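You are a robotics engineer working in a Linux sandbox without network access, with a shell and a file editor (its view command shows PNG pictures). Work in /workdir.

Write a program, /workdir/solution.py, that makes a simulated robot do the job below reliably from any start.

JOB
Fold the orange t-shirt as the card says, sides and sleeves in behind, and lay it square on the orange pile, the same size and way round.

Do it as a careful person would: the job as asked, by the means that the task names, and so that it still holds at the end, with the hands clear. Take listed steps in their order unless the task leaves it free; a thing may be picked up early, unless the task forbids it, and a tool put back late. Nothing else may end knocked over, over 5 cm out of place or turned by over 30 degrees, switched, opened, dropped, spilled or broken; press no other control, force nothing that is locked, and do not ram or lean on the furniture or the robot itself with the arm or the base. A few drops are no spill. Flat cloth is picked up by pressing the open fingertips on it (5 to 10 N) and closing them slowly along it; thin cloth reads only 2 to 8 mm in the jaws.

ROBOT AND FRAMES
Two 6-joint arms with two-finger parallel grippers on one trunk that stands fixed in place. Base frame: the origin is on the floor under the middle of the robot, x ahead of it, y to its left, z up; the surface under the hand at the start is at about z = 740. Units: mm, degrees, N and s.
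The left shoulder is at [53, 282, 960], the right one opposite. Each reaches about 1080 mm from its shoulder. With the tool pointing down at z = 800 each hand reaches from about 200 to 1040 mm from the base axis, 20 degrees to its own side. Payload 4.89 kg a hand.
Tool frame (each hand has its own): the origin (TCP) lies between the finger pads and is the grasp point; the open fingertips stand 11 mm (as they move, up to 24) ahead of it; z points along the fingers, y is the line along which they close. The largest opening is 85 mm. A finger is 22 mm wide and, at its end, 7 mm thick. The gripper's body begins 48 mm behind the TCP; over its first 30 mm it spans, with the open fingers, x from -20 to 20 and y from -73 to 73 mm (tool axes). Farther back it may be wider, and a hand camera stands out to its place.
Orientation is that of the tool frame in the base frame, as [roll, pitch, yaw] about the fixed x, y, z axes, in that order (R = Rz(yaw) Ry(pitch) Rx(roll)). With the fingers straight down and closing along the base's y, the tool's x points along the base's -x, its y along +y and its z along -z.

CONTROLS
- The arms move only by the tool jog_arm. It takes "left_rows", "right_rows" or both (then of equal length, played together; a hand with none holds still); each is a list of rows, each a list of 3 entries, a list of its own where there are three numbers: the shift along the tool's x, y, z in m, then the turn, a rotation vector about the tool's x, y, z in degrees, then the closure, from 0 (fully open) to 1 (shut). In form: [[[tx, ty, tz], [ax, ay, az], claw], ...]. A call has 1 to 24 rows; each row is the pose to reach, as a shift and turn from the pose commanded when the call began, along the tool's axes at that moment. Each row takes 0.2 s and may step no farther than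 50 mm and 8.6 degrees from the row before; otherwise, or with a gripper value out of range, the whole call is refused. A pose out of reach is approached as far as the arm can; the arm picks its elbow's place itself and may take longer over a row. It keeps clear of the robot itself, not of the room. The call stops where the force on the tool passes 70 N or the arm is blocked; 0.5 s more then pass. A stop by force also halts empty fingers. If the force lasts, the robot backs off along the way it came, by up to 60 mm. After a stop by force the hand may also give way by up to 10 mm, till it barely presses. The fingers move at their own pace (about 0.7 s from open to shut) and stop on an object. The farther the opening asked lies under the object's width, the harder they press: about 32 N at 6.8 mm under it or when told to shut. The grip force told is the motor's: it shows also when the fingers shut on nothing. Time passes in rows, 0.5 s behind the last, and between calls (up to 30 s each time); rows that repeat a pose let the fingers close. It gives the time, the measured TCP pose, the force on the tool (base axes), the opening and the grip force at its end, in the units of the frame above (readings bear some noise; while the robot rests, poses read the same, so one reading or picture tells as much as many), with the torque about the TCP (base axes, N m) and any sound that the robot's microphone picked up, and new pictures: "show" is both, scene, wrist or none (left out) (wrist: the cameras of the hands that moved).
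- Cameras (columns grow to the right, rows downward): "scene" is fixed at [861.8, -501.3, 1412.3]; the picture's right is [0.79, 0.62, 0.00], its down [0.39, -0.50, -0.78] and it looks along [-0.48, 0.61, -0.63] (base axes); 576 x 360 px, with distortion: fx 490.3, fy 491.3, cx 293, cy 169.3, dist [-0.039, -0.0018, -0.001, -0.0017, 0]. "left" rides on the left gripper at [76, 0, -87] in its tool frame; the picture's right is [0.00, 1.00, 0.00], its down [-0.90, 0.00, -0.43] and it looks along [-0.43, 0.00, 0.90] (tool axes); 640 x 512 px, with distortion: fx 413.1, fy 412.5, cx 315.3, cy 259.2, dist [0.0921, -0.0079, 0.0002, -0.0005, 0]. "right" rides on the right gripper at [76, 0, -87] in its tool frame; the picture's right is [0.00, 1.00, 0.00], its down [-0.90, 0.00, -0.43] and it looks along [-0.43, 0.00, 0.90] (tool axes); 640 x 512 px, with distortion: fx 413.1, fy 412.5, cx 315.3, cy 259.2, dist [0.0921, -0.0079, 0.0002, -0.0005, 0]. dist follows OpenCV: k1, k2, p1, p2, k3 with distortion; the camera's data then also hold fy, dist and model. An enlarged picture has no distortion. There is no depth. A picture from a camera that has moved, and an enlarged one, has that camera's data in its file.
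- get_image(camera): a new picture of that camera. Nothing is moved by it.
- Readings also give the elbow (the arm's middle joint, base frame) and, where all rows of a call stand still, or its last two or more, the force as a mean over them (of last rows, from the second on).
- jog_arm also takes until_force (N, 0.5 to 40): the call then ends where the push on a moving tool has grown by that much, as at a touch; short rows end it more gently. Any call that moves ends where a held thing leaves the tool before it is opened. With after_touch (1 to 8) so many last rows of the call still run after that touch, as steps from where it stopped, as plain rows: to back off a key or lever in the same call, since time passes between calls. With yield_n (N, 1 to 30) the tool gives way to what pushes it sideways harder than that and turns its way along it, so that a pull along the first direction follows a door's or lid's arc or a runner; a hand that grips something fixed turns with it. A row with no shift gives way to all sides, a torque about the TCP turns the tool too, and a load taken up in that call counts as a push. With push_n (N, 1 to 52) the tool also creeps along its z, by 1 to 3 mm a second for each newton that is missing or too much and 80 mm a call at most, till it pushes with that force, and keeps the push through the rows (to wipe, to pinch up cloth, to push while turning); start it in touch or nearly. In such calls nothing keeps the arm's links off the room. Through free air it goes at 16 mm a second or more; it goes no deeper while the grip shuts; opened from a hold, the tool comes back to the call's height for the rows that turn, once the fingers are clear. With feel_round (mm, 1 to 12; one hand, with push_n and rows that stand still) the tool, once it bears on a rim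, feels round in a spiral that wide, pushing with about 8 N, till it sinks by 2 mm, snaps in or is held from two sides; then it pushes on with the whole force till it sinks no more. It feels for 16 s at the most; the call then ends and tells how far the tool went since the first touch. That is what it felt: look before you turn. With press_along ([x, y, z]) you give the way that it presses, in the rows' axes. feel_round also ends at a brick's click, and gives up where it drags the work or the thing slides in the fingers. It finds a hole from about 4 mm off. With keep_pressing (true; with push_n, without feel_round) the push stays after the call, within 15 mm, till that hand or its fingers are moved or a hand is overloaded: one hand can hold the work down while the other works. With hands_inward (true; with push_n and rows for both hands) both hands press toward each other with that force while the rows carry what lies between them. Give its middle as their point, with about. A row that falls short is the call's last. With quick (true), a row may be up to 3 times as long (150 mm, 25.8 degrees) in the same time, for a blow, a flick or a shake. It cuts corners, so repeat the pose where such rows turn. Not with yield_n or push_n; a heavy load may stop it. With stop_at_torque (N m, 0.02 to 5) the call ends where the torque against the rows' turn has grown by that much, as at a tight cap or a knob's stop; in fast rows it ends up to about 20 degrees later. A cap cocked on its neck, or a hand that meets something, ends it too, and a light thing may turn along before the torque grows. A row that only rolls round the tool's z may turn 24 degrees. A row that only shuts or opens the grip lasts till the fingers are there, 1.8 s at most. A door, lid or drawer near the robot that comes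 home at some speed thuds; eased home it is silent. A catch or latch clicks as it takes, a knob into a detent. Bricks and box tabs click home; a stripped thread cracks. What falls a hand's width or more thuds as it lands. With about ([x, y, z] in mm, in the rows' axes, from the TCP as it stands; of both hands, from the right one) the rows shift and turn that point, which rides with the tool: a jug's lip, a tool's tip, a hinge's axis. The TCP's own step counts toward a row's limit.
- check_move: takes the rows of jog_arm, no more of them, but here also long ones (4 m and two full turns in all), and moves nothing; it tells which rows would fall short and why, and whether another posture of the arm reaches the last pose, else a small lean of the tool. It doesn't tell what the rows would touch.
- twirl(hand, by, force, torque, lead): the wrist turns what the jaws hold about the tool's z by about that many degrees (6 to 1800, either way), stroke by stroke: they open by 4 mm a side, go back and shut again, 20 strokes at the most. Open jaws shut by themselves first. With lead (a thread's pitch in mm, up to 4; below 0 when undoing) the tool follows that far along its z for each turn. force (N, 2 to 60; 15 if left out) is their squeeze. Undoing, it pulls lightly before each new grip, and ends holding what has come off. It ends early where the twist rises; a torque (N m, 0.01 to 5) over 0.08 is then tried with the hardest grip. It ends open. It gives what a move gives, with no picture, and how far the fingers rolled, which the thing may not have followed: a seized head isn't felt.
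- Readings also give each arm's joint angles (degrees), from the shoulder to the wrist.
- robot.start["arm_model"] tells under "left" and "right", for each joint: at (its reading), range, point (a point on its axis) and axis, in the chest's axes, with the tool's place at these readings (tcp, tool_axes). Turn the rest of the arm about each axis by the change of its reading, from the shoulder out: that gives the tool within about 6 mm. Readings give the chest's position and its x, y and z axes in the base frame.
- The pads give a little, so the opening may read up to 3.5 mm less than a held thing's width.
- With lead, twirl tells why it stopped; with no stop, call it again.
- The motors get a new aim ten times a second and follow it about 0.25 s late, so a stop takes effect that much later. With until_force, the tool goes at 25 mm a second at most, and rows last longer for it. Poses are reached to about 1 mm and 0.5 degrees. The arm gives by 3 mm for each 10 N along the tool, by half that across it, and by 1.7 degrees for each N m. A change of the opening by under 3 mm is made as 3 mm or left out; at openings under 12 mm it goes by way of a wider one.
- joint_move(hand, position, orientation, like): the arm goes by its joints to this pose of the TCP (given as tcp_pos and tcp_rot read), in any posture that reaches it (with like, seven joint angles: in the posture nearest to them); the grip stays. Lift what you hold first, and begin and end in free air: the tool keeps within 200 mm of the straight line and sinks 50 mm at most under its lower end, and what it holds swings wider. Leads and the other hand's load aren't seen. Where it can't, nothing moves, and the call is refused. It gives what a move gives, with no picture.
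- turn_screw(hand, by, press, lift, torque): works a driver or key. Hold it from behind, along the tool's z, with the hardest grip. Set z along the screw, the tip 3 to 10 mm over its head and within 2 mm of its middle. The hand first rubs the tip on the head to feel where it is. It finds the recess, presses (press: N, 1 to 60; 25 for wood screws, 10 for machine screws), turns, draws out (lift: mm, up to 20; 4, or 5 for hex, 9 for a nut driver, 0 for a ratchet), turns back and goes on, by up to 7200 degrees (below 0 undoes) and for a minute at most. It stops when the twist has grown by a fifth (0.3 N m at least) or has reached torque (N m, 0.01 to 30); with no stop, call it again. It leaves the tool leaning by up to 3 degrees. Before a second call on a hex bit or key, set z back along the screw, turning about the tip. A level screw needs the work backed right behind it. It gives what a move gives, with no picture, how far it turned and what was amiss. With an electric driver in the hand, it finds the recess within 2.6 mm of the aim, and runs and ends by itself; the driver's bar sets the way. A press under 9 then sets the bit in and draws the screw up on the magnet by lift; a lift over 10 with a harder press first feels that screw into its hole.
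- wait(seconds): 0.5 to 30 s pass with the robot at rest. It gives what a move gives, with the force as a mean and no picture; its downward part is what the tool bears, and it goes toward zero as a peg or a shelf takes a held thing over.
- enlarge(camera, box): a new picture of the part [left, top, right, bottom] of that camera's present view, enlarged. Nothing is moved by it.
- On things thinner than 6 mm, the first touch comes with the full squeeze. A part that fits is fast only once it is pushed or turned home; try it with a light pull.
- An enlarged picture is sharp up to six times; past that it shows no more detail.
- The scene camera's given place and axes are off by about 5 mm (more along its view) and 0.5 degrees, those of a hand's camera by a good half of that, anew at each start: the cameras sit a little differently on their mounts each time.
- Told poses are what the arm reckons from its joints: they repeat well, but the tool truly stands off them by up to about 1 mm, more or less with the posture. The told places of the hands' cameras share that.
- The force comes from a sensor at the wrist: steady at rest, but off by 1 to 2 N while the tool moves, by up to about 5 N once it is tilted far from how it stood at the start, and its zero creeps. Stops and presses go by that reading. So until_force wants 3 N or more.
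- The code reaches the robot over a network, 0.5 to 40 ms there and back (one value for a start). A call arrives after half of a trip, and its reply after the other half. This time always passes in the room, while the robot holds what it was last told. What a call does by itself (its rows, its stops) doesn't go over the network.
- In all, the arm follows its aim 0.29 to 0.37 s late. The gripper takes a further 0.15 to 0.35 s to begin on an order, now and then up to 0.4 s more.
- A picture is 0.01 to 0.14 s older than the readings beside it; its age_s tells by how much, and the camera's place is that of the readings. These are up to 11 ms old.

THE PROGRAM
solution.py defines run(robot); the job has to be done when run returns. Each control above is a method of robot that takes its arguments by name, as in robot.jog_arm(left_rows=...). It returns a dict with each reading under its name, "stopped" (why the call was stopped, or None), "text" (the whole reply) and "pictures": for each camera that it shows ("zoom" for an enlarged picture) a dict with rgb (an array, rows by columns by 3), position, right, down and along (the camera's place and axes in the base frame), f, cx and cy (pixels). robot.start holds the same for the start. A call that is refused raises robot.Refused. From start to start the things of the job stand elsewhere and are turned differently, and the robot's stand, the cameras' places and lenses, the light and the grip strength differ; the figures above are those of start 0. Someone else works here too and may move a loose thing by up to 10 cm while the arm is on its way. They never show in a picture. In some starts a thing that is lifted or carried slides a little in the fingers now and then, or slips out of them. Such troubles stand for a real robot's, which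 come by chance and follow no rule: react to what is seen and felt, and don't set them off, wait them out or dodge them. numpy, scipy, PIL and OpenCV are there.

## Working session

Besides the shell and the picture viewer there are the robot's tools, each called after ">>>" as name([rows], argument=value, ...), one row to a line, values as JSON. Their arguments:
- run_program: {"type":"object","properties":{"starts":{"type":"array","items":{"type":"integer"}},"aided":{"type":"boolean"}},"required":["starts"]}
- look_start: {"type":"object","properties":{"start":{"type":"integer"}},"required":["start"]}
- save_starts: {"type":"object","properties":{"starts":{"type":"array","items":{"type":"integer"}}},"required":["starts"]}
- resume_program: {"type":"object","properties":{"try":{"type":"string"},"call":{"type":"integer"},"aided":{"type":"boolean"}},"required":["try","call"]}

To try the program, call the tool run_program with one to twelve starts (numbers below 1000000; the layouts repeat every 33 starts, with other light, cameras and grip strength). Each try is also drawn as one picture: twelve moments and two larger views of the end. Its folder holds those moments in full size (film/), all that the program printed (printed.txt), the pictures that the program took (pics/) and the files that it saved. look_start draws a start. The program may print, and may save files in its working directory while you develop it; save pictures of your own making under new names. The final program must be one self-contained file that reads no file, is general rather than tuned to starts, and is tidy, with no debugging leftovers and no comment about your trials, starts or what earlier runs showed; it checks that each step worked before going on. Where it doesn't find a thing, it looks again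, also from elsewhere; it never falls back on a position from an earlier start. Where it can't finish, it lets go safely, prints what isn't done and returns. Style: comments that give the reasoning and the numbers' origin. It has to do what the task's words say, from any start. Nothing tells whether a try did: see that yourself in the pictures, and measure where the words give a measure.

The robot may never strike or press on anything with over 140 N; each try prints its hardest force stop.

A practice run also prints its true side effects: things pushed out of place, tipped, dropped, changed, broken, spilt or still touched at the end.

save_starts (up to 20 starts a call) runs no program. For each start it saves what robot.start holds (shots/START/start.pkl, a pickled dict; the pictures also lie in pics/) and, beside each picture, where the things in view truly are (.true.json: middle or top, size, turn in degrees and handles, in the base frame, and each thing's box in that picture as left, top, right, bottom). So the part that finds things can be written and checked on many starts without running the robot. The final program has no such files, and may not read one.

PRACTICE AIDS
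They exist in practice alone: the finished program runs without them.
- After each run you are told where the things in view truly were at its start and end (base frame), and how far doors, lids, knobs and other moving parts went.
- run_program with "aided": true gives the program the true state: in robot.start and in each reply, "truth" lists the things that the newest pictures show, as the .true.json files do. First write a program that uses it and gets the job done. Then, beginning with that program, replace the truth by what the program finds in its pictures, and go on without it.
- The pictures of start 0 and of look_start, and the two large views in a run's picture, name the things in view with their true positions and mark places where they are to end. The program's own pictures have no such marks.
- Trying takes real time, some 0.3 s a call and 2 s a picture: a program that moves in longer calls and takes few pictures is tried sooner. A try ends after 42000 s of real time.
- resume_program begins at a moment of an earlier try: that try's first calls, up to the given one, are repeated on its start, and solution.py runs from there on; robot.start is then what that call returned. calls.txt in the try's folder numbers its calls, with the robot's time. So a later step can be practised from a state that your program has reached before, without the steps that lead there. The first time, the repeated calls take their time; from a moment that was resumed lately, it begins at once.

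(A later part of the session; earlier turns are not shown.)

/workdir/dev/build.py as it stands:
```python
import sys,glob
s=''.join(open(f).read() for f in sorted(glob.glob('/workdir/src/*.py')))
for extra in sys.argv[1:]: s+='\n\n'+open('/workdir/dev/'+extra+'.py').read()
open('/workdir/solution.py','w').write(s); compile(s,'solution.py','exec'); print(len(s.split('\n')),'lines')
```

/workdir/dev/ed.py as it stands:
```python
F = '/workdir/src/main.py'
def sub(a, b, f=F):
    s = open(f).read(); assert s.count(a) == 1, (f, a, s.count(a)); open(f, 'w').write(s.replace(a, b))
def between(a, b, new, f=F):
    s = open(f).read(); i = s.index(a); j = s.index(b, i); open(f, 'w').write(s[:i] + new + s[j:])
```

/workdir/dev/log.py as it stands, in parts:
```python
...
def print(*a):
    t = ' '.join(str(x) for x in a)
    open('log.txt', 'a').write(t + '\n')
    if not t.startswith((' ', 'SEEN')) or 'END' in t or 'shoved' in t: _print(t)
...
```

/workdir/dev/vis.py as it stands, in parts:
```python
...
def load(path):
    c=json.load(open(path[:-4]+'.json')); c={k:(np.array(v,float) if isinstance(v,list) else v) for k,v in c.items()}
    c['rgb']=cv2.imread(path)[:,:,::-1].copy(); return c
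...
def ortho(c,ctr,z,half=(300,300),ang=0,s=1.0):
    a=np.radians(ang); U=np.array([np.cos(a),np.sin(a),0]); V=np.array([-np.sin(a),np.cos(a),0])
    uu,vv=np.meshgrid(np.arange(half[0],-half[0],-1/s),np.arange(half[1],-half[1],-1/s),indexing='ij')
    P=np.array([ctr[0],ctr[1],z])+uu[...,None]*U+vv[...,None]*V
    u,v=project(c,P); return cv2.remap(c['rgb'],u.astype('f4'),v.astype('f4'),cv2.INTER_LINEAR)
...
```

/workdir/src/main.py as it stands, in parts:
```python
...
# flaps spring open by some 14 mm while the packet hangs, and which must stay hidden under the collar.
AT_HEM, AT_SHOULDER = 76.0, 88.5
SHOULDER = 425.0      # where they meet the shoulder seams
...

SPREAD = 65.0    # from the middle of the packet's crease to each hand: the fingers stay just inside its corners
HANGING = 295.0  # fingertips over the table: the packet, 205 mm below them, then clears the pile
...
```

>>> run_program(starts=[171,165,173,182,185,190,186,181], aided=true)

```text
start 171: the program ran to its end; ended at 191 s after 75 calls; force stops 0; side effects: none; picture: runs/059_start171/film.png
truly, at the start (base frame, mm): orange t-shirt middle [621.0, -25.0, 742.0], its own corners (two of the hem, then the upper outer ends) [[400.0, -205.0, 742.0], [380.0, 128.0, 742.0], [721.0, 234.0, 743.0], [751.0, -270.0, 743.0]], the middle of its top edge [824.0, -13.0, 742.0], 100% lying open; folded orange t-shirt middle [703.0, -498.0, 792.0], turned -63.0 degrees; folded orange t-shirt middle [705.0, -496.0, 771.0], turned -62.0 degrees; folded orange t-shirt middle [703.0, -504.0, 750.0], turned -65.0 degrees
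truly, at the end (base frame, mm): orange t-shirt middle [697.0, -501.0, 813.0], its own corners (two of the hem, then the upper outer ends) [[762.0, -433.0, 808.0], [780.0, -503.0, 809.0], [718.0, -426.0, 820.0], [767.0, -525.0, 814.0]], the middle of its top edge [807.0, -452.0, 799.0], 28% lying open; folded orange t-shirt middle [699.0, -500.0, 792.0], turned -64.0 degrees; folded orange t-shirt middle [701.0, -497.0, 771.0], turned -63.0 degrees; folded orange t-shirt middle [698.0, -503.0, 750.0], turned -65.0 degrees
   shoved 50 t 93.4 call 36 l: w 84.8 g 0.1 F [-0.7, -0.1, -0.2] r: w 84.8 g 0.1 F [-0.7, -0.8, -1.1]
The shirt is folded; it lies 7 mm off the middle of the pile and juts out by 0 mm.
   shoved -41.800631940588595 t 178.7 call 68 l: w 85.2 g 0.0 F [0.0, -0.2, 0.2] r: w 85.2 g 0.1 F [-0.5, 0.3, 0.1]
      END truth own [[86, 33, 68], [71, -38, 69], [50, 58, 80], [50, -52, 74]] neck [118, -4, 59] corners [[110, -93, 67], [111, 87, 63], [-102, 82, 70], [-103, -81, 82]] top 90.0

start 165: the program ran to its end; ended at 172 s after 64 calls; force stops 0; side effects: none; picture: runs/059_start165/film.png
truly, at the start (base frame, mm): orange t-shirt middle [658.0, 19.0, 742.0], its own corners (two of the hem, then the upper outer ends) [[400.0, -103.0, 742.0], [461.0, 225.0, 742.0], [817.0, 246.0, 743.0], [725.0, -250.0, 743.0]], the middle of its top edge [857.0, -18.0, 742.0], 100% lying open; folded orange t-shirt middle [675.0, -403.0, 792.0], turned -92.0 degrees; folded orange t-shirt middle [681.0, -399.0, 771.0], turned -91.0 degrees; folded orange t-shirt middle [675.0, -407.0, 750.0], turned -94.0 degrees
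truly, at the end (base frame, mm): orange t-shirt middle [669.0, -401.0, 813.0], its own corners (two of the hem, then the upper outer ends) [[752.0, -373.0, 807.0], [749.0, -440.0, 812.0], [724.0, -349.0, 818.0], [718.0, -462.0, 815.0]], the middle of its top edge [792.0, -408.0, 802.0], 28% lying open; folded orange t-shirt middle [675.0, -403.0, 792.0], turned -92.0 degrees; folded orange t-shirt middle [681.0, -399.0, 771.0], turned -91.0 degrees; folded orange t-shirt middle [675.0, -407.0, 750.0], turned -94.0 degrees
The shirt is folded; it lies 4 mm off the middle of the pile and juts out by 1 mm.
      END truth own [[76, 33, 67], [75, -34, 72], [47, 56, 78], [45, -57, 75]] neck [117, -1, 62] corners [[111, 88, 66], [-104, 83, 75], [-109, -78, 72], [107, -91, 67]] top 91.0

start 173: the program ran to its end; ended at 180 s after 65 calls; force stops 0; side effects: none; picture: runs/059_start173/film.png
truly, at the start (base frame, mm): orange t-shirt middle [603.0, 50.0, 742.0], its own corners (two of the hem, then the upper outer ends) [[434.0, -180.0, 742.0], [331.0, 136.0, 742.0], [634.0, 325.0, 743.0], [790.0, -154.0, 743.0]], the middle of its top edge [796.0, 113.0, 742.0], 100% lying open; folded orange t-shirt middle [611.0, -407.0, 792.0], turned -118.0 degrees; folded orange t-shirt middle [616.0, -401.0, 771.0], turned -117.0 degrees; folded orange t-shirt middle [608.0, -404.0, 750.0], turned -119.0 degrees
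truly, at the end (base frame, mm): orange t-shirt middle [605.0, -407.0, 813.0], its own corners (two of the hem, then the upper outer ends) [[696.0, -434.0, 811.0], [656.0, -465.0, 816.0], [678.0, -391.0, 820.0], [629.0, -478.0, 812.0]], the middle of its top edge [708.0, -460.0, 804.0], 28% lying open; folded orange t-shirt middle [611.0, -407.0, 792.0], turned -118.0 degrees; folded orange t-shirt middle [616.0, -401.0, 771.0], turned -117.0 degrees; folded orange t-shirt middle [608.0, -404.0, 750.0], turned -119.0 degrees
The shirt is folded; it lies 2 mm off the middle of the pile and juts out by 1 mm.
      END truth own [[88, 16, 71], [67, -30, 76], [52, 46, 80], [49, -54, 72]] neck [111, -1, 64] corners [[102, 88, 68], [-105, 80, 80], [-110, -83, 81], [100, -95, 67]] top 89.0

start 182: the program ran to its end; ended at 172 s after 68 calls; force stops 0; side effects: none; picture: runs/059_start182/film.png
truly, at the start (base frame, mm): orange t-shirt middle [608.0, -47.0, 742.0], its own corners (two of the hem, then the upper outer ends) [[372.0, -208.0, 742.0], [381.0, 125.0, 742.0], [730.0, 202.0, 743.0], [716.0, -302.0, 743.0]], the middle of its top edge [811.0, -52.0, 742.0], 100% lying open; folded orange t-shirt middle [531.0, -477.0, 792.0], turned -70.0 degrees; folded orange t-shirt middle [535.0, -473.0, 771.0], turned -69.0 degrees; folded orange t-shirt middle [532.0, -478.0, 750.0], turned -71.0 degrees
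truly, at the end (base frame, mm): orange t-shirt middle [521.0, -477.0, 813.0], its own corners (two of the hem, then the upper outer ends) [[593.0, -428.0, 808.0], [609.0, -478.0, 807.0], [551.0, -399.0, 820.0], [592.0, -513.0, 813.0]], the middle of its top edge [629.0, -421.0, 804.0], 28% lying open; folded orange t-shirt middle [531.0, -477.0, 792.0], turned -70.0 degrees; folded orange t-shirt middle [535.0, -473.0, 771.0], turned -69.0 degrees; folded orange t-shirt middle [532.0, -478.0, 750.0], turned -71.0 degrees
The shirt is folded; it lies 6 mm off the middle of the pile and juts out by 4 mm.
      END truth own [[75, 25, 68], [73, -28, 67], [45, 66, 80], [45, -55, 73]] neck [111, 19, 64] corners [[110, -79, 64], [106, 89, 72], [-113, 81, 79], [-109, -80, 75]] top 90.0

start 185: the program ran to its end; ended at 172 s after 65 calls; force stops 0; side effects: none; picture: runs/059_start185/film.png
truly, at the start (base frame, mm): orange t-shirt middle [649.0, -61.0, 742.0], its own corners (two of the hem, then the upper outer ends) [[423.0, -235.0, 742.0], [413.0, 98.0, 742.0], [756.0, 195.0, 744.0], [772.0, -310.0, 743.0]], the middle of its top edge [852.0, -55.0, 742.0], 100% lying open; folded orange t-shirt middle [606.0, -448.0, 792.0], turned -74.0 degrees; folded orange t-shirt middle [610.0, -440.0, 771.0], turned -72.0 degrees
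truly, at the end (base frame, mm): orange t-shirt middle [601.0, -452.0, 814.0], its own corners (two of the hem, then the upper outer ends) [[676.0, -390.0, 812.0], [686.0, -464.0, 808.0], [636.0, -385.0, 824.0], [672.0, -493.0, 818.0]], the middle of its top edge [717.0, -428.0, 804.0], 28% lying open; folded orange t-shirt middle [606.0, -448.0, 792.0], turned -74.0 degrees; folded orange t-shirt middle [610.0, -440.0, 771.0], turned -72.0 degrees; folded orange t-shirt middle [607.0, -446.0, 750.0], turned -75.0 degrees
The shirt is folded; it lies 7 mm off the middle of the pile and juts out by 2 mm.
      END truth own [[83, 36, 72], [72, -37, 68], [46, 52, 84], [51, -61, 78]] neck [112, -11, 64] corners [[105, -90, 73], [110, 80, 67], [-99, 83, 81], [-110, -81, 83]] top 91.0

start 190: the program ran to its end; ended at 177 s after 64 calls; force stops 0; side effects: none; picture: runs/059_start190/film.png
truly, at the start (base frame, mm): orange t-shirt middle [750.0, 114.0, 742.0], its own corners (two of the hem, then the upper outer ends) [[543.0, -82.0, 742.0], [499.0, 248.0, 742.0], [831.0, 379.0, 743.0], [897.0, -121.0, 743.0]], the middle of its top edge [951.0, 140.0, 742.0], 100% lying open; folded orange t-shirt middle [711.0, -395.0, 792.0], turned -71.0 degrees; folded orange t-shirt middle [715.0, -390.0, 771.0], turned -70.0 degrees; folded orange t-shirt middle [712.0, -396.0, 750.0], turned -72.0 degrees
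truly, at the end (base frame, mm): orange t-shirt middle [707.0, -398.0, 814.0], its own corners (two of the hem, then the upper outer ends) [[779.0, -343.0, 806.0], [782.0, -405.0, 816.0], [737.0, -328.0, 819.0], [766.0, -442.0, 818.0]], the middle of its top edge [826.0, -364.0, 800.0], 28% lying open; folded orange t-shirt middle [711.0, -395.0, 792.0], turned -71.0 degrees; folded orange t-shirt middle [715.0, -390.0, 771.0], turned -70.0 degrees; folded orange t-shirt middle [712.0, -396.0, 750.0], turned -72.0 degrees
The shirt is folded; it lies 8 mm off the middle of the pile and juts out by 2 mm.
      END truth own [[81, 27, 66], [64, -33, 76], [46, 55, 79], [37, -62, 78]] neck [119, -8, 60] corners [[114, -89, 68], [114, 82, 67], [-100, 82, 79], [-105, -81, 80]] top 91.0

start 186: the program ran to its end; ended at 172 s after 64 calls; force stops 0; side effects: none; picture: runs/059_start186/film.png
truly, at the start (base frame, mm): orange t-shirt middle [561.0, 130.0, 742.0], its own corners (two of the hem, then the upper outer ends) [[367.0, -79.0, 742.0], [301.0, 247.0, 742.0], [623.0, 400.0, 743.0], [724.0, -94.0, 743.0]], the middle of its top edge [760.0, 171.0, 742.0], 100% lying open; folded orange t-shirt middle [523.0, -271.0, 792.0], turned -73.0 degrees; folded orange t-shirt middle [527.0, -264.0, 771.0], turned -72.0 degrees; folded orange t-shirt middle [524.0, -270.0, 750.0], turned -74.0 degrees
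truly, at the end (base frame, mm): orange t-shirt middle [518.0, -275.0, 814.0], its own corners (two of the hem, then the upper outer ends) [[588.0, -218.0, 816.0], [609.0, -280.0, 808.0], [552.0, -209.0, 820.0], [572.0, -322.0, 815.0]], the middle of its top edge [634.0, -240.0, 802.0], 28% lying open; folded orange t-shirt middle [523.0, -271.0, 792.0], turned -73.0 degrees; folded orange t-shirt middle [527.0, -264.0, 771.0], turned -72.0 degrees; folded orange t-shirt middle [524.0, -270.0, 750.0], turned -74.0 degrees
The shirt is folded; it lies 5 mm off the middle of the pile and juts out by 1 mm.
      END truth own [[78, 32, 76], [80, -34, 68], [46, 51, 80], [32, -63, 75]] neck [115, -3, 62] corners [[105, -92, 66], [113, 78, 66], [-103, 84, 80], [-109, -80, 73]] top 89.0

start 181: the program ran to its end; ended at 185 s after 70 calls; force stops 0; side effects: none; picture: runs/059_start181/film.png
truly, at the start (base frame, mm): orange t-shirt middle [646.0, -47.0, 742.0], its own corners (two of the hem, then the upper outer ends) [[399.0, -189.0, 742.0], [432.0, 142.0, 742.0], [785.0, 193.0, 743.0], [735.0, -309.0, 743.0]], the middle of its top edge [848.0, -67.0, 742.0], 100% lying open; folded orange t-shirt middle [659.0, -474.0, 792.0], turned -79.0 degrees; folded orange t-shirt middle [665.0, -463.0, 771.0], turned -78.0 degrees; folded orange t-shirt middle [661.0, -470.0, 750.0], turned -80.0 degrees
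truly, at the end (base frame, mm): orange t-shirt middle [654.0, -477.0, 814.0], its own corners (two of the hem, then the upper outer ends) [[739.0, -425.0, 807.0], [747.0, -498.0, 806.0], [691.0, -413.0, 824.0], [715.0, -523.0, 813.0]], the middle of its top edge [773.0, -463.0, 804.0], 27% lying open; folded orange t-shirt middle [659.0, -474.0, 792.0], turned -79.0 degrees; folded orange t-shirt middle [665.0, -463.0, 771.0], turned -78.0 degrees; folded orange t-shirt middle [661.0, -470.0, 750.0], turned -80.0 degrees
The shirt is folded; it lies 6 mm off the middle of the pile and juts out by 1 mm.
      END truth own [[88, 33, 67], [82, -40, 66], [43, 54, 84], [46, -59, 73]] neck [114, -11, 64] corners [[106, -91, 72], [113, 81, 66], [-101, 86, 79], [-111, -78, 81]] top 90.0
```

```bash
cd /workdir && N=4 python3 dev/stereo.py 059; python3 dev/corr.py 059 056
```

```text
059_start165 z | len 228 wid 180 med 173 low 166 out 3/4 yaw -1.6 v0 2 | u -114..113 v -89..89 out L1 R5 fill 0.93 median 83 p90 85 max 88
059_start171 z | len 225 wid 183 med 176 low 169 out 3/5 yaw -0.4 v0 -1 | u -111..113 v -93..89 out L2 R5 fill 0.92 median 83 p90 85 max 89
059_start173 z | len 228 wid 182 med 177 low 166 out 3/2 yaw -1.1 v0 -5 | u -115..112 v -97..85 out L2 R4 fill 0.92 median 83 p90 86 max 89
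059_start181 z | len 228 wid 183 med 174 low 167 out 5/3 yaw -2.0 v0 -1 | u -114..113 v -93..88 out L3 R5 fill 0.91 median 84 p90 88 max 89
059_start182 z | len 237 wid 177 med 171 low 166 out 3/4 yaw 1.6 v0 4 | u -118..118 v -83..92 out L2 R2 fill 0.92 median 85 p90 87 max 90
059_start185 z | len 228 wid 185 med 175 low 167 out 5/6 yaw -0.8 v0 -2 | u -115..112 v -95..89 out L4 R6 fill 0.90 median 85 p90 88 max 90
059_start186 z | len 227 wid 185 med 176 low 167 out 4/4 yaw -1.8 v0 -2 | u -114..112 v -95..88 out L2 R5 fill 0.91 median 83 p90 86 max 88
059_start190 z | len 228 wid 182 med 175 low 172 out 5/3 yaw -0.4 v0 -1 | u -113..114 v -91..90 out L4 R3 fill 0.93 median 86 p90 90 max 92
059 165 [ 675 -403   -3] st (-5.0, 0.0) bes 240 | slv 47 45 hem 33 -34 | W 179 161 shear 4 5 v -1.5 2.5 u 117 -106.5 top 91 w 7.2 7.2 6.0 6.8
059 171 [ 680 -458   28] st (0.0, 7.5) bes 90 | slv 50 50 hem 33 -38 | W 180 163 shear 1 1 v -3.0 0.5 u 118 -102.5 top 90 w 6.8 7.9 6.0 7.2
059 173 [ 609 -410  -28] st (-10.0, 0.0) bes 300 | slv 52 49 hem 16 -30 | W 183 163 shear 2 5 v -3.5 -1.5 u 111 -107.5 top 89 w 6.8 7.2 6.5 6.8
059 181 [ 659 -474   11] st (-12.5, 7.5) bes 150 | slv 43 46 hem 33 -40 | W 172 164 shear 7 10 v -5.0 4.0 u 114 -106.0 top 90 w 7.6 7.6 6.4 6.9
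059 182 [ 531 -478   20] st (0.0, 0.0) bes 90 | slv 45 45 hem 25 -28 | W 168 161 shear -4 -4 v 5.0 0.5 u 111 -111.0 top 90 w 7.2 6.8 6.4 6.0
059 185 [ 605 -448   16] st (0.0, 0.0) bes 90 | slv 46 51 hem 36 -37 | W 170 164 shear 5 11 v -5.0 1.0 u 112 -104.5 top 91 w 7.3 7.5 6.0 6.8
059 186 [ 522 -272   17] st (0.0, 0.0) bes 90 | slv 46 32 hem 32 -34 | W 170 164 shear 8 6 v -7.0 2.0 u 115 -106.0 top 89 w 7.6 8.0 6.8 6.8
059 190 [ 711 -395   19] st (0.0, 0.0) bes 90 | slv 46 37 hem 27 -33 | W 171 163 shear 0 5 v -3.5 0.5 u 119 -102.5 top 91 w 7.6 8.4 6.4 7.3
056 196 [ 603 -410   27] st (0.0, 0.0) bes 90 | slv 38 33 hem 27 -36 | W 171 163 shear 4 5 v -3.5 -2.5 u 112 -105.5 top 92 w 6.3 7.3 5.9 6.9
056 197 [ 772 -380   22] st (-10.0, 5.0) bes 120 | slv 50 49 hem 40 -40 | W 180 162 shear 6 7 v -2.0 1.0 u 116 -103.5 top 92 w 6.7 7.7 6.1 7.2
```

View /workdir/dev/v.png

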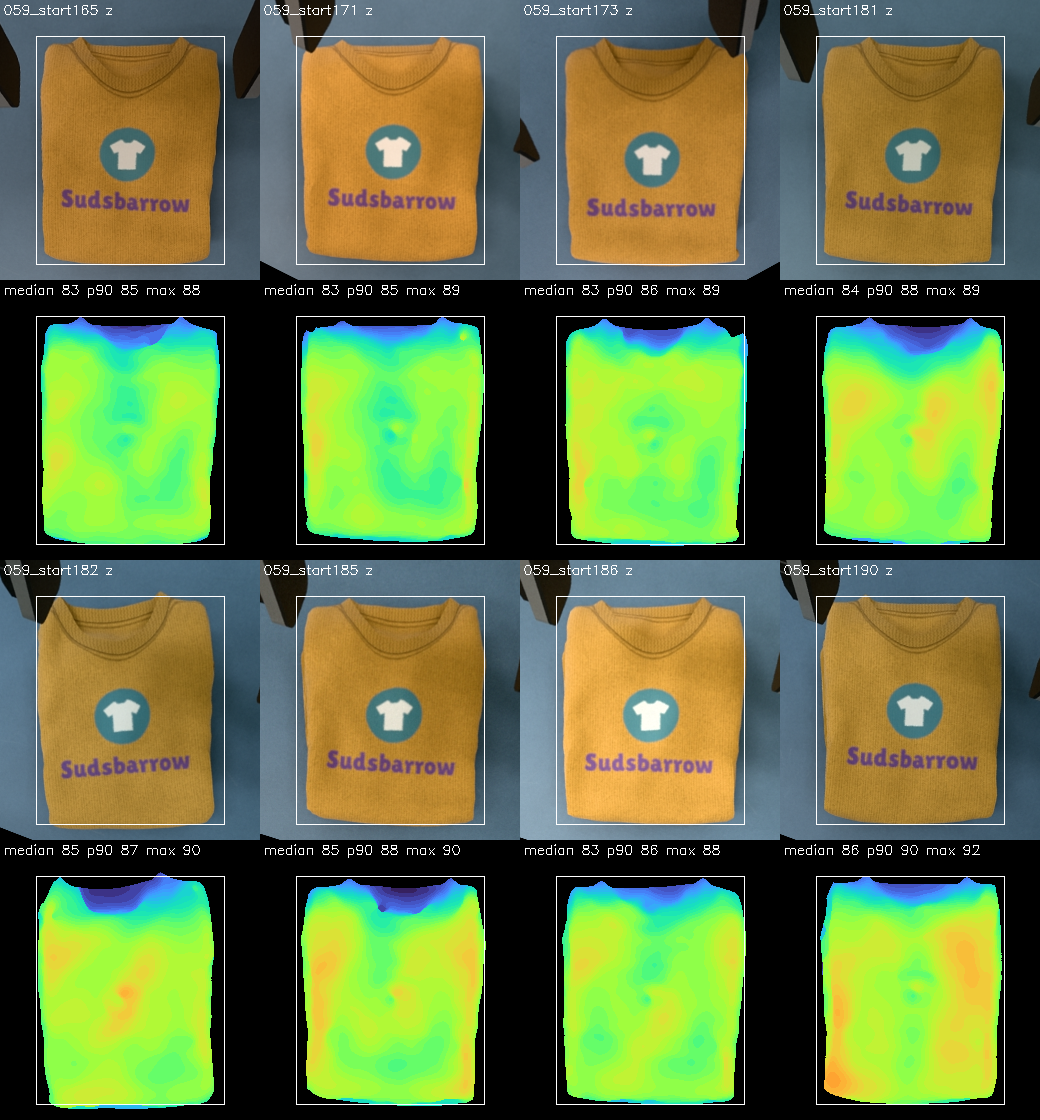

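```bash
cd /workdir && cut -c1-330 runs/059_start182/log.txt; echo; cut -c1-330 runs/059_start185/log.txt
```

```text
      print False None 
      print True [ 529.3 -478.8   20. ] err [-2.2 -1.1  0. ]
      mismatch 0.02 refit 
SEEN open shirt [377.4 -40.8] -1.5 t 1.5 call 1 edges  [-2,-2,-1,-2,-1] [0,-1,0,1,0] [1,1,1,1,0] [1,2,2,1,1] [0,0,0,0,0] [-2,-2,-2,-2,-1] [0,0,0,-1,-1]
      seen truth own [[-1, -167, 2], [-1, 166, 2], [346, 252, 3], [345, -252, 3]] neck [434, 0, 2] corners [[346, 252, 3], [-1, 166, 2], [-1, -167, 2], [345, -252, 3]] top 8.0
      mismatch 0.02 refit 
SEEN open shirt [377.  -41.7] -1.4 t 8.5 call 4 edges  [-1,-1,-1,-1,-1] [0,0,0,0,0] [2,2,2,2,0] [0,2,2,2,0] [0,0,0,0,0] [-1,-1,-1,-1,-1] [0,0,0,0,0]
      seen truth own [[-1, -166, 2], [0, 167, 2], [347, 252, 3], [345, -252, 3]] neck [434, 0, 2] corners [[347, 252, 3], [0, 167, 2], [-1, -166, 2], [345, -252, 3]] top 8.0
   offsets [[-0.7, -0.4, -4.3], [1.0, 0.8, 2.5]]
      print True [ 530.9 -477.8   19.9] err [-0.4 -0.7 -0.1]
   room 0.0
      mismatch 0.00 refit [0.8 0.4 0. ]
   pinched t 19.3 call 8 l: w 2.0 g 42.9 F [0.6, 3.0, 6.6] r: w 2.4 g 37.9 F [0.0, 2.6, 7.7]
   holds t 23.2 call 9 l: w 2.0 g 42.6 F [0.9, 0.4, -0.3] r: w 2.0 g 38.4 F [-1.4, 1.8, 1.1]
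      mismatch 0.00 refit 
      mismatch 0.38 refit 
SEEN shirt with one side folded [373.6 -39.2] -1.3 t 27.6 call 11 edges  [-2,-1,-1,-1,-1] [0,1,1,2,0] [-1,-1,-1,-1,-1] [-2,-2,-3,-3,-3] [0,0,0,0,1]
      seen truth own [[0, -164, 2], [12, 0, 10], [354, -71, 9], [346, -251, 2]] neck [433, 2, 2] corners [[346, -251, 2], [430, 84, 6], [0, 71, 13], [0, -164, 2]] top 18.0
      mismatch 0.00 refit [ 0.9  1.  -0.4]
   pinched t 35.2 call 14 l: w 2.0 g 36.8 F [-0.2, -1.7, 8.2] r: w 1.6 g 41.7 F [-0.5, -1.8, 5.3]
   holds t 39.1 call 15 l: w 2.0 g 36.8 F [0.9, -0.6, 1.1] r: w 1.6 g 41.2 F [-0.2, -0.7, 1.6]
      mismatch 0.00 refit 
      mismatch 0.73 refit 
SEEN shirt with both sides folded [372.1 -39.3] -1.0 t 43.4 call 17 edges  [2,1,-1,0,0] [0,-1,1,2,0] [0,-2,-2,-3,-3]
      seen truth own [[8, -1, 14], [15, 17, 10], [354, -66, 8], [353, 66, 14]] neck [432, -4, 2] corners [[428, -85, 3], [428, 86, 10], [4, 78, 13], [0, -74, 13]] top 25.0
      mismatch 0.00 refit [ 1.  -1.9 -0.8]
   pinched t 51.9 call 20 l: w 3.2 g 37.3 F [-0.2, 0.6, 6.6] r: w 3.2 g 40.0 F [-3.4, 0.9, 6.1]
   holds t 56.6 call 21 l: w 2.8 g 36.6 F [-0.2, 0.6, -0.3] r: w 2.8 g 38.6 F [-0.3, 0.5, 0.4]
      mismatch 0.00 refit 
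      mismatch 0.40 refit 
SEEN folded packet [592.1 -44. ] -0.7 t 61.0 call 23 edges  [2,1,0,0,-1] [0,0,0,2,3] [-2,-3,-2,-1,-2]
      seen truth own [[199, 1, 7], [198, 8, 5], [135, -65, 6], [134, 69, 11]] neck [213, -3, 2] corners [[209, -84, 3], [208, 88, 8], [4, 83, 10], [3, -82, 13]] top 34.0
   packet [594.1 -44. ] -0.7 length 217.7
      packet truth own [[197, 1, 7], [196, 8, 5], [133, -65, 6], [132, 69, 11]] neck [211, -3, 2] corners [[207, -84, 3], [206, 88, 8], [2, 83, 10], [1, -82, 13]] top 34.0
      mismatch 0.00 refit [2.3 2.7 0.6]
   pinched t 71.5 call 27 l: w 6.8 g 21.8 F [-1.8, -0.5, 7.0] r: w 85.2 g 0.0 F [-0.4, 0.9, 0.2]
   holds t 80.6 call 29 l: w 4.4 g 43.1 F [-0.3, 2.0, 2.2] r: w 85.2 g 0.0 F [-0.8, -0.5, -0.1]
      mismatch 0.00 refit 
SEEN folded packet [709.8  33.2] 190.3 t 84.8 call 31 edges  [0,-1,-2,0,-1] [-1,0,-1,-2,-1] [0,3,5,3,2]
      seen truth own [[200, -3, 8], [198, 9, 7], [139, -67, 6], [137, 68, 10]] neck [216, -3, 2] corners [[2, 81, 15], [5, -79, 8], [213, -83, 5], [207, 89, 6]] top 35.0
   packet [712.   33.6] 190.3 length 229.7
      packet truth own [[202, -3, 8], [200, 9, 7], [141, -67, 6], [139, 68, 10]] neck [218, -3, 2] corners [[5, 81, 15], [7, -79, 8], [216, -83, 5], [209, 89, 6]] top 35.0
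      print True [ 530.8 -477.7   20.1] err [-0.4 -0.5  0.1]
      mismatch 0.01 refit [ 0.7 -1.2  0.5]
   pinched t 96.2 call 35 l: w 7.2 g 22.2 F [1.8, 1.8, 8.8] r: w 6.8 g 26.7 F [3.2, 2.1, 9.3]
      print True [ 531.6 -474.2   20.7] err [1.5 2.5 0.7]
      print False [ 528.7 -482.8    0. ] err [ -4.2  -4.7 -20. ]
   !! left hand would fall short: row 5, 6 (row 5: the arm would meet the other arm; short by 32.0 mm and 2.0 degrees; no clear posture reaches the last pose from here; it does with the tool turned by [-2.0, 14.0, -6.0] degrees about the base axes)
   !! right hand would fall short: row 5 (row 5: the arm would meet the other arm; short by 22.0 mm and 1.0 degrees; another posture of the arm reaches the last pose)
   !! left hand would fall short: row 5, 6 (row 5: the arm would meet the other arm; short by 16.0 mm and 0.0 degrees; no clear posture reaches the last pose from here; it does with the tool turned by [-3.0, 13.0, -6.0] degrees about the base axes)
   !! right hand would fall short: row 5, 6 (row 5: the arm would meet the other arm; short by 6.0 mm and 0.0 degrees; another posture of the arm reaches the last pose)
   !! left hand would fall short: row 6 (row 6: the arm would meet the other arm; short by 36.0 mm and 5.0 degrees; another posture of the arm reaches the last pose)
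   !! right hand would fall short: row 6 (row 6: the arm would meet the other arm; short by 18.0 mm and 2.0 degrees; another posture of the arm reaches the last pose)
   !! left hand would fall short: row 7, 8, 9, 10, 11, 12 (row 7: the arm would meet the other arm; short by 21.0 mm and 2.0 degrees; another posture of the arm reaches the last pose)
   holds t 111.3 call 44 l: w 6.4 g 19.7 F [1.6, -0.3, 1.4] r: w 6.0 g 23.3 F [0.9, 1.5, 0.2]
      print True [ 545.6 -464.    23.1] err [18.2  7.2  3.1]
      print True [ 544.3 -465.1   23.2] err [16.6  6.7  3.2]
The shirt is folded; it lies 6 mm off the middle of the pile and juts out by 4 mm.
      END truth own [[75, 25, 68], [73, -28, 67], [45, 66, 80], [45, -55, 73]] neck [111, 19, 64] corners [[110, -79, 64], [106, 89, 72], [-113, 81, 79], [-109, -80, 75]] top 90.0

      print False None 
      print True [ 604.6 -448.9   16. ] err [-1.6 -0.4  0. ]
      mismatch 0.00 refit 
SEEN open shirt [415.  -70.1] 1.7 t 1.7 call 1 edges  [0,0,-1,-1,-1] [0,0,0,1,0] [1,2,2,2,2] [3,5,6,5,4] [0,0,0,0,0] [-1,0,-1,0,0] [1,1,1,1,2]
      seen truth own [[3, -165, 2], [3, 168, 2], [349, 255, 4], [350, -250, 3]] neck [437, 2, 2] corners [[350, -250, 3], [349, 255, 4], [3, 168, 2], [3, -165, 2]] top 8.0
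      mismatch 0.00 refit 
SEEN open shirt [417.5 -68. ] 1.6 t 8.5 call 4 edges  [0,0,-1,-1,-1] [0,0,0,1,1] [1,3,2,2,0] [1,2,2,3,3] [2,2,0,0,0] [-1,-1,-1,-1,0] [0,0,0,0,0]
      seen truth own [[1, -167, 2], [0, 166, 2], [346, 253, 4], [347, -252, 3]] neck [435, 1, 2] corners [[347, -252, 3], [346, 253, 4], [0, 166, 2], [1, -167, 2]] top 8.0
   offsets [[2.7, 2.9, 3.4], [0.3, -0.5, 4.8]]
      print True [ 605.1 -447.9   16.1] err [-0.8  0.3  0.1]
   room 0.0
      mismatch 0.00 refit [2.9 2.6 0.5]
   pinched t 22.1 call 9 l: w 2.3 g 23.2 F [0.5, 2.7, 8.0] r: w 2.1 g 27.0 F [-0.6, 2.2, 6.0]
   holds t 26.0 call 10 l: w 2.3 g 23.4 F [0.3, -0.6, -0.7] r: w 2.1 g 26.3 F [0.1, 0.3, -0.6]
      mismatch 0.00 refit 
      mismatch 0.37 refit 
SEEN shirt with one side folded [415.9 -66.1] 1.6 t 30.2 call 12 edges  [0,0,0,-1,-1] [0,2,2,2,3] [-1,-1,0,-1,0] [-1,-1,-1,-1,-1] [0,0,0,0,1]
      seen truth own [[1, -166, 2], [7, 1, 17], [350, -69, 13], [347, -250, 2]] neck [433, 3, 2] corners [[347, -250, 2], [429, 84, 7], [-2, 71, 13], [1, -166, 2]] top 20.0
      mismatch 0.00 refit [ 2.3  2.2 -0.2]
   pinched t 37.6 call 15 l: w 1.6 g 25.8 F [0.9, -1.6, 7.0] r: w 2.1 g 23.9 F [0.2, -2.7, 7.1]
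   holds t 41.5 call 16 l: w 1.6 g 25.6 F [0.8, -1.8, 1.5] r: w 2.1 g 23.1 F [-0.2, -0.9, -0.2]
      mismatch 0.00 refit 
      mismatch 0.72 refit 
SEEN shirt with both sides folded [413.7 -66.9] 2.0 t 45.6 call 18 edges  [7,3,1,0,0] [0,0,2,3,4] [-1,-2,-2,-3,-4]
      seen truth own [[15, -10, 18], [9, 17, 16], [349, -65, 11], [354, 68, 12]] neck [432, -2, 2] corners [[429, -83, 3], [427, 86, 11], [4, 83, 9], [0, -78, 9]] top 21.0
      mismatch 0.01 refit [ 2.  -3.9 -1.6]
   pinched t 53.9 call 21 l: w 3.1 g 27.1 F [-2.1, -0.6, 7.5] r: w 3.6 g 24.6 F [-1.8, 0.2, 6.6]
   holds t 58.6 call 22 l: w 3.1 g 27.4 F [-0.1, -0.4, 0.0] r: w 3.6 g 25.0 F [-0.2, 0.3, -0.2]
      mismatch 0.00 refit 
      mismatch 0.39 refit 
SEEN folded packet [632.3 -58.3] 1.8 t 62.9 call 24 edges  [4,3,2,1,0] [0,0,2,3,5] [-2,-2,-1,-2,-2]
      seen truth own [[204, -5, 6], [199, 33, 6], [131, -66, 9], [135, 68, 11]] neck [213, -2, 2] corners [[209, -84, 3], [206, 87, 9], [4, 82, 15], [5, -83, 13]] top 34.0
   packet [634.1 -58.2] 1.8 length 218.8
      packet truth own [[202, -5, 6], [197, 33, 6], [129, -66, 9], [133, 68, 11]] neck [211, -2, 2] corners [[207, -84, 3], [205, 87, 9], [2, 82, 15], [3, -83, 13]] top 34.0
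      mismatch 0.00 refit [-1.9  4.   1. ]
   pinched t 73.4 call 28 l: w 7.5 g 17.2 F [-2.2, -0.6, 6.6] r: w 84.8 g 0.1 F [0.3, 0.2, -1.1]
   holds t 82.3 call 30 l: w 4.7 g 27.9 F [0.2, -0.4, -0.1] r: w 84.8 g 0.2 F [0.1, -0.4, -1.1]
      mismatch 0.00 refit 
SEEN folded packet [748.4  31.5] 189.7 t 86.4 call 32 edges  [2,2,1,1,0] [0,1,1,2,2] [0,1,4,4,2]
      seen truth own [[201, -4, 4], [200, 25, 5], [135, -67, 9], [138, 66, 11]] neck [215, -2, 2] corners [[4, 80, 20], [6, -81, 8], [213, -84, 6], [206, 88, 7]] top 31.0
   packet [750.7  31.9] 189.7 length 230.2
      packet truth own [[203, -4, 4], [202, 25, 5], [137, -67, 9], [140, 66, 11]] neck [217, -2, 2] corners [[6, 80, 20], [8, -81, 8], [216, -84, 6], [208, 88, 7]] top 31.0
      print True [ 605.2 -447.8   16.2] err [-0.8  0.4  0.2]
      mismatch 0.01 refit [ 0.7 -0.1  0.9]
   pinched t 97.7 call 36 l: w 7.3 g 15.2 F [3.8, 0.0, 10.6] r: w 7.5 g 26.1 F [1.3, 1.0, 8.1]
      print True [ 607.3 -445.8   16.6] err [1.9 1.7 0.6]
      print False [ 603.  -447.8    0. ] err [ -2.8   1.  -16. ]
   holds t 112.9 call 41 l: w 6.0 g 12.4 F [1.3, -2.0, 1.2] r: w 6.8 g 24.3 F [0.5, 1.4, -2.3]
      print True [ 628.4 -450.9   10.4] err [20.7 -9.  -5.6]
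      print True [ 624.3 -451.3   11.1] err [16.7 -8.2 -4.9]
The shirt is folded; it lies 7 mm off the middle of the pile and juts out by 2 mm.
      END truth own [[83, 36, 72], [72, -37, 68], [46, 52, 84], [51, -61, 78]] neck [112, -11, 64] corners [[105, -90, 73], [110, 80, 67], [-99, 83, 81], [-110, -81, 83]] top 91.0
```

```bash
cd /workdir && cat > dev/pilew.py <<'E'
import sys,pickle; sys.path.insert(0,'/workdir/dev')
from vis import *
T=[]
for f,z in (('057_start166',52),('057_start177',52),('059_start182',76),('059_start185',76)):
    D=pickle.load(open(f'/workdir/runs/{f}/stereo_z.pkl','rb')); x,y,yaw=D['frame']; p={k:(np.array(v) if isinstance(v,list) else v) for k,v in D['pics'][0].items()}
    col=ortho(p,(x,y),740+z,(150,130),yaw,1.0).astype('f4'); warm=((col[...,0]-col[...,2])/(col[...,0]+col[...,2]+1)>0.2)&(col[...,0]>70)
    print(f,[(u,int(np.ptp(np.nonzero(warm[150-u])[0])+1)) for u in range(-100,101,20)]); T.append(col.astype('u1')[...,::-1])
cv2.imwrite('/workdir/dev/v.png',np.hstack(T))
E
python3 dev/pilew.py; python3 - <<'E'
import json,glob
f=sorted(glob.glob('/workdir/shots/*/pics/*.true.json'))[0]; print(open(f).read()[:2500])
E
```

```text
057_start166 [(-100, 165), (-80, 172), (-60, 174), (-40, 175), (-20, 180), (0, 180), (20, 182), (40, 183), (60, 184), (80, 181), (100, 119)]
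057_start177 [(-100, 165), (-80, 173), (-60, 174), (-40, 175), (-20, 179), (0, 180), (20, 182), (40, 183), (60, 183), (80, 182), (100, 120)]
059_start182 [(-100, 167), (-80, 170), (-60, 170), (-40, 170), (-20, 173), (0, 176), (20, 176), (40, 179), (60, 176), (80, 175), (100, 160)]
059_start185 [(-100, 167), (-80, 172), (-60, 171), (-40, 172), (-20, 175), (0, 180), (20, 183), (40, 186), (60, 185), (80, 178), (100, 171)]
{"time_s": 0.0, "things": [{"name": "orange t-shirt", "centre": [658.0, 19.0, 742.0], "corners": [[817.0, 246.0, 743.0], [461.0, 225.0, 742.0], [400.0, -103.0, 742.0], [725.0, -250.0, 743.0]], "top_z": 748.0, "own_corners": [[400.0, -103.0, 742.0], [461.0, 225.0, 742.0], [817.0, 246.0, 743.0], [725.0, -250.0, 743.0]], "lies_open": 1.0, "neck": [857.0, -18.0, 742.0], "box": [-24, -12, 314, 429]}, {"name": "folded orange t-shirt", "centre": [675.0, -403.0, 792.0], "size": [189.0, 229.0, 21.0], "yaw": -92.0, "tilt": 0, "foot_top_z": [782.0, 802.0]}, {"name": "folded orange t-shirt", "centre": [681.0, -399.0, 771.0], "size": [189.0, 229.0, 21.0], "yaw": -91.0, "tilt": 0, "foot_top_z": [758.0, 783.0]}, {"name": "folded orange t-shirt", "centre": [675.0, -407.0, 750.0], "size": [189.0, 229.0, 21.0], "yaw": -94.0, "tilt": 0, "foot_top_z": [738.0, 762.0]}]}
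```

```bash
cd /workdir && for r in 045_start133 046* 047* 048* 049_start150 050* 051* 052* 053* 054* 055*; do for d in runs/$r; do echo $d $(grep -E "^(AT_HEM|CREASE|HALF_WIDTH|SIDE_CREASE)" $d/solution.py | cut -c1-40| tr '\n' ';'); done; done; python3 dev/stereo.py 046 047 048 049 05[0-6] | cut -c1-190
```

```text
runs/045_start133 AT_HEM, AT_SHOULDER = 75.0, 88.0;CREASE = 218.0 # the cross fold: ;
runs/046_start147 AT_HEM, AT_SHOULDER = 75.0, 88.0;CREASE = 218.0 # the cross fold: ;
runs/047_start147 AT_HEM, AT_SHOULDER = 75.0, 88.0;CREASE = 218.0 # the cross fold: ;
runs/048_start141 AT_HEM, AT_SHOULDER = 75.0, 88.0;CREASE = 218.0 # the cross fold: ;
runs/049_start150 AT_HEM, AT_SHOULDER = 77.0, 89.0;CREASE = 213.0 # the cross fold: ;
runs/050_start152 AT_HEM, AT_SHOULDER = 77.0, 89.0;CREASE = 213.0 # the cross fold: ;
runs/051_start152 AT_HEM, AT_SHOULDER = 77.0, 89.0;CREASE = 213.0 # the cross fold: ;
runs/052_start161 AT_HEM, AT_SHOULDER = 77.0, 89.0;CREASE = 213.0 # the cross fold: ;
runs/053_start152 AT_HEM, AT_SHOULDER = 77.0, 89.0;CREASE = 213.0 # the cross fold: ;
runs/054_start161 AT_HEM, AT_SHOULDER = 77.0, 89.0;CREASE = 213.0 # the cross fold: ;
runs/055_start157 AT_HEM, AT_SHOULDER = 77.0, 89.0;CREASE = 213.0 # the cross fold: ;
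046_start147 a | len 217 wid 183 med 168 low 165 out 6/8 yaw 0.3 v0 2 | u -109..107 v -90..92 out L6 R7 fill 0.90 median 89 p90 96 max 99
046_start147 b | len 218 wid 183 med 169 low 166 out 5/8 yaw 0.3 v0 2 | u -109..108 v -90..92 out L5 R7 fill 0.90 median 88 p90 93 max 96
046_start147 c | len 219 wid 183 med 169 low 165 out 5/8 yaw 0.2 v0 2 | u -109..109 v -90..92 out L5 R7 fill 0.90 median 87 p90 92 max 94
047_start147 b | len 220 wid 182 med 169 low 166 out 5/7 yaw 0.3 v0 2 | u -109..110 v -89..92 out L5 R6 fill 0.90 median 87 p90 91 max 95
047_start147 c | len 222 wid 183 med 171 low 166 out 5/7 yaw -0.0 v0 2 | u -111..110 v -90..92 out L5 R7 fill 0.90 median 85 p90 89 max 92
047_start147 d | len 224 wid 182 med 172 low 166 out 4/6 yaw -0.1 v0 2 | u -110..113 v -89..92 out L4 R6 fill 0.90 median 84 p90 87 max 89
048_start141 b | len 224 wid 186 med 176 low 169 out 4/5 yaw 1.6 v0 4 | u -110..113 v -87..98 out L6 R3 fill 0.90 median 87 p90 91 max 93
048_start141 c | len 224 wid 186 med 177 low 168 out 4/4 yaw 1.0 v0 4 | u -111..112 v -87..97 out L5 R3 fill 0.91 median 86 p90 90 max 93
048_start141 d | len 225 wid 186 med 178 low 169 out 3/4 yaw 0.9 v0 4 | u -111..113 v -87..97 out L4 R3 fill 0.91 median 85 p90 89 max 91
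049_start150 z | len 236 wid 188 med 177 low 166 out 5/6 yaw -2.3 v0 0 | u -118..117 v -96..90 out L2 R9 fill 0.91 median 84 p90 87 max 90
049_start151 z | len 228 wid 189 med 175 low 167 out 5/9 yaw -1.7 v0 1 | u -116..111 v -97..91 out L3 R11 fill 0.89 median 84 p90 87 max 90
049_start152 z | len 231 wid 201 med 180 low 168 out 10/11 yaw 0.8 v0 2 | u -115..115 v -98..102 out L11 R10 fill 0.86 median 83 p90 88 max 93
049_start153 z | len 230 wid 186 med 175 low 168 out 6/4 yaw -1.4 v0 -5 | u -117..112 v -98..87 out L4 R6 fill 0.90 median 84 p90 86 max 90
049_start154 z | len 232 wid 181 med 172 low 167 out 5/4 yaw -1.1 v0 2 | u -121..110 v -88..91 out L3 R5 fill 0.92 median 83 p90 86 max 88
049_start155 z | len 229 wid 194 med 181 low 169 out 8/5 yaw -2.6 v0 1 | u -118..110 v -97..95 out L4 R8 fill 0.90 median 82 p90 85 max 88
049_start156 z | len 232 wid 186 med 177 low 167 out 4/5 yaw -0.8 v0 -1 | u -117..114 v -95..91 out L3 R6 fill 0.91 median 85 p90 88 max 92
049_start157 z | len 230 wid 196 med 178 low 168 out 10/8 yaw -1.3 v0 -2 | u -117..112 v -101..94 out L8 R10 fill 0.88 median 85 p90 89 max 93
049_start159 z | len 229 wid 187 med 178 low 167 out 5/4 yaw -2.2 v0 2 | u -117..111 v -93..92 out L1 R7 fill 0.91 median 84 p90 88 max 91
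049_start160 z | len 227 wid 190 med 174 low 166 out 5/10 yaw -1.3 v0 2 | u -111..115 v -95..94 out L4 R12 fill 0.89 median 85 p90 88 max 90
049_start161 z | len 234 wid 193 med 175 low 168 out 7/12 yaw 1.6 v0 5 | u -123..110 v -92..100 out L8 R10 fill 0.88 median 84 p90 86 max 89
049_start162 z | len 228 wid 192 med 179 low 169 out 8/5 yaw -2.1 v0 -1 | u -117..110 v -99..93 out L5 R8 fill 0.89 median 84 p90 87 max 91
050_start152 z | len 238 wid 200 med 185 low 167 out 8/8 yaw -0.7 v0 -2 | u -115..122 v -101..98 out L7 R9 fill 0.87 median 82 p90 86 max 91
053_start152 a | len 227 wid 199 med 177 low 165 out 11/11 yaw 0.8 v0 0 | u -112..114 v -98..100 out L12 R10 fill 0.86 median 79 p90 84 max 89
053_start152 b | len 226 wid 193 med 177 low 165 out 8/8 yaw 0.5 v0 0 | u -112..113 v -95..97 out L9 R7 fill 0.88 median 79 p90 85 max 89
053_start152 c | len 226 wid 188 med 176 low 166 out 6/6 yaw 0.3 v0 0 | u -112..113 v -93..94 out L6 R6 fill 0.90 median 80 p90 87 max 92
053_start152 d | len 229 wid 194 med 178 low 165 out 8/8 yaw 1.3 v0 1 | u -113..115 v -94..99 out L10 R6 fill 0.87 median 79 p90 83 max 88
054_start161 b | len 234 wid 181 med 173 low 168 out 3/6 yaw 0.9 v0 4 | u -123..110 v -86..94 out L3 R4 fill 0.91 median 85 p90 88 max 92
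054_start161 c | len 234 wid 179 med 173 low 168 out 2/5 yaw 0.7 v0 4 | u -123..110 v -85..92 out L2 R3 fill 0.93 median 85 p90 88 max 93
054_start161 d | len 234 wid 178 med 172 low 168 out 2/4 yaw 0.4 v0 4 | u -123..110 v -85..92 out L2 R3 fill 0.92 median 85 p90 88 max 92
055_start157 b | len 229 wid 188 med 177 low 168 out 5/6 yaw -1.0 v0 -1 | u -117..111 v -96..91 out L4 R7 fill 0.89 median 85 p90 90 max 94
055_start157 c | len 229 wid 185 med 177 low 168 out 4/4 yaw -0.9 v0 -1 | u -117..111 v -94..90 out L3 R5 fill 0.90 median 85 p90 90 max 93
055_start157 d | len 230 wid 183 med 176 low 168 out 3/4 yaw -0.7 v0 -1 | u -117..112 v -92..89 out L2 R4 fill 0.91 median 85 p90 92 max 94
056_start196 z | len 229 wid 184 med 174 low 165 out 5/5 yaw 0.4 v0 -1 | u -115..113 v -92..91 out L5 R5 fill 0.90 median 83 p90 89 max 92
056_start197 z | len 227 wid 187 med 177 low 166 out 4/6 yaw -1.3 v0 -0 | u -110..116 v -95..90 out L2 R7 fill 0.90 median 85 p90 89 max 92
```

```bash
cd /workdir && cp src/main.py dev/main_059.bak && PYTHONPATH=dev python3 - <<'E'
from ed import *
sub('AT_HEM, AT_SHOULDER = 76.0, 88.5','AT_HEM, AT_SHOULDER = 80.0, 92.0')
sub('SPREAD = 65.0 ','SPREAD = 68.0 ')
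E
python3 dev/build.py log
```

```text
1130 lines
```

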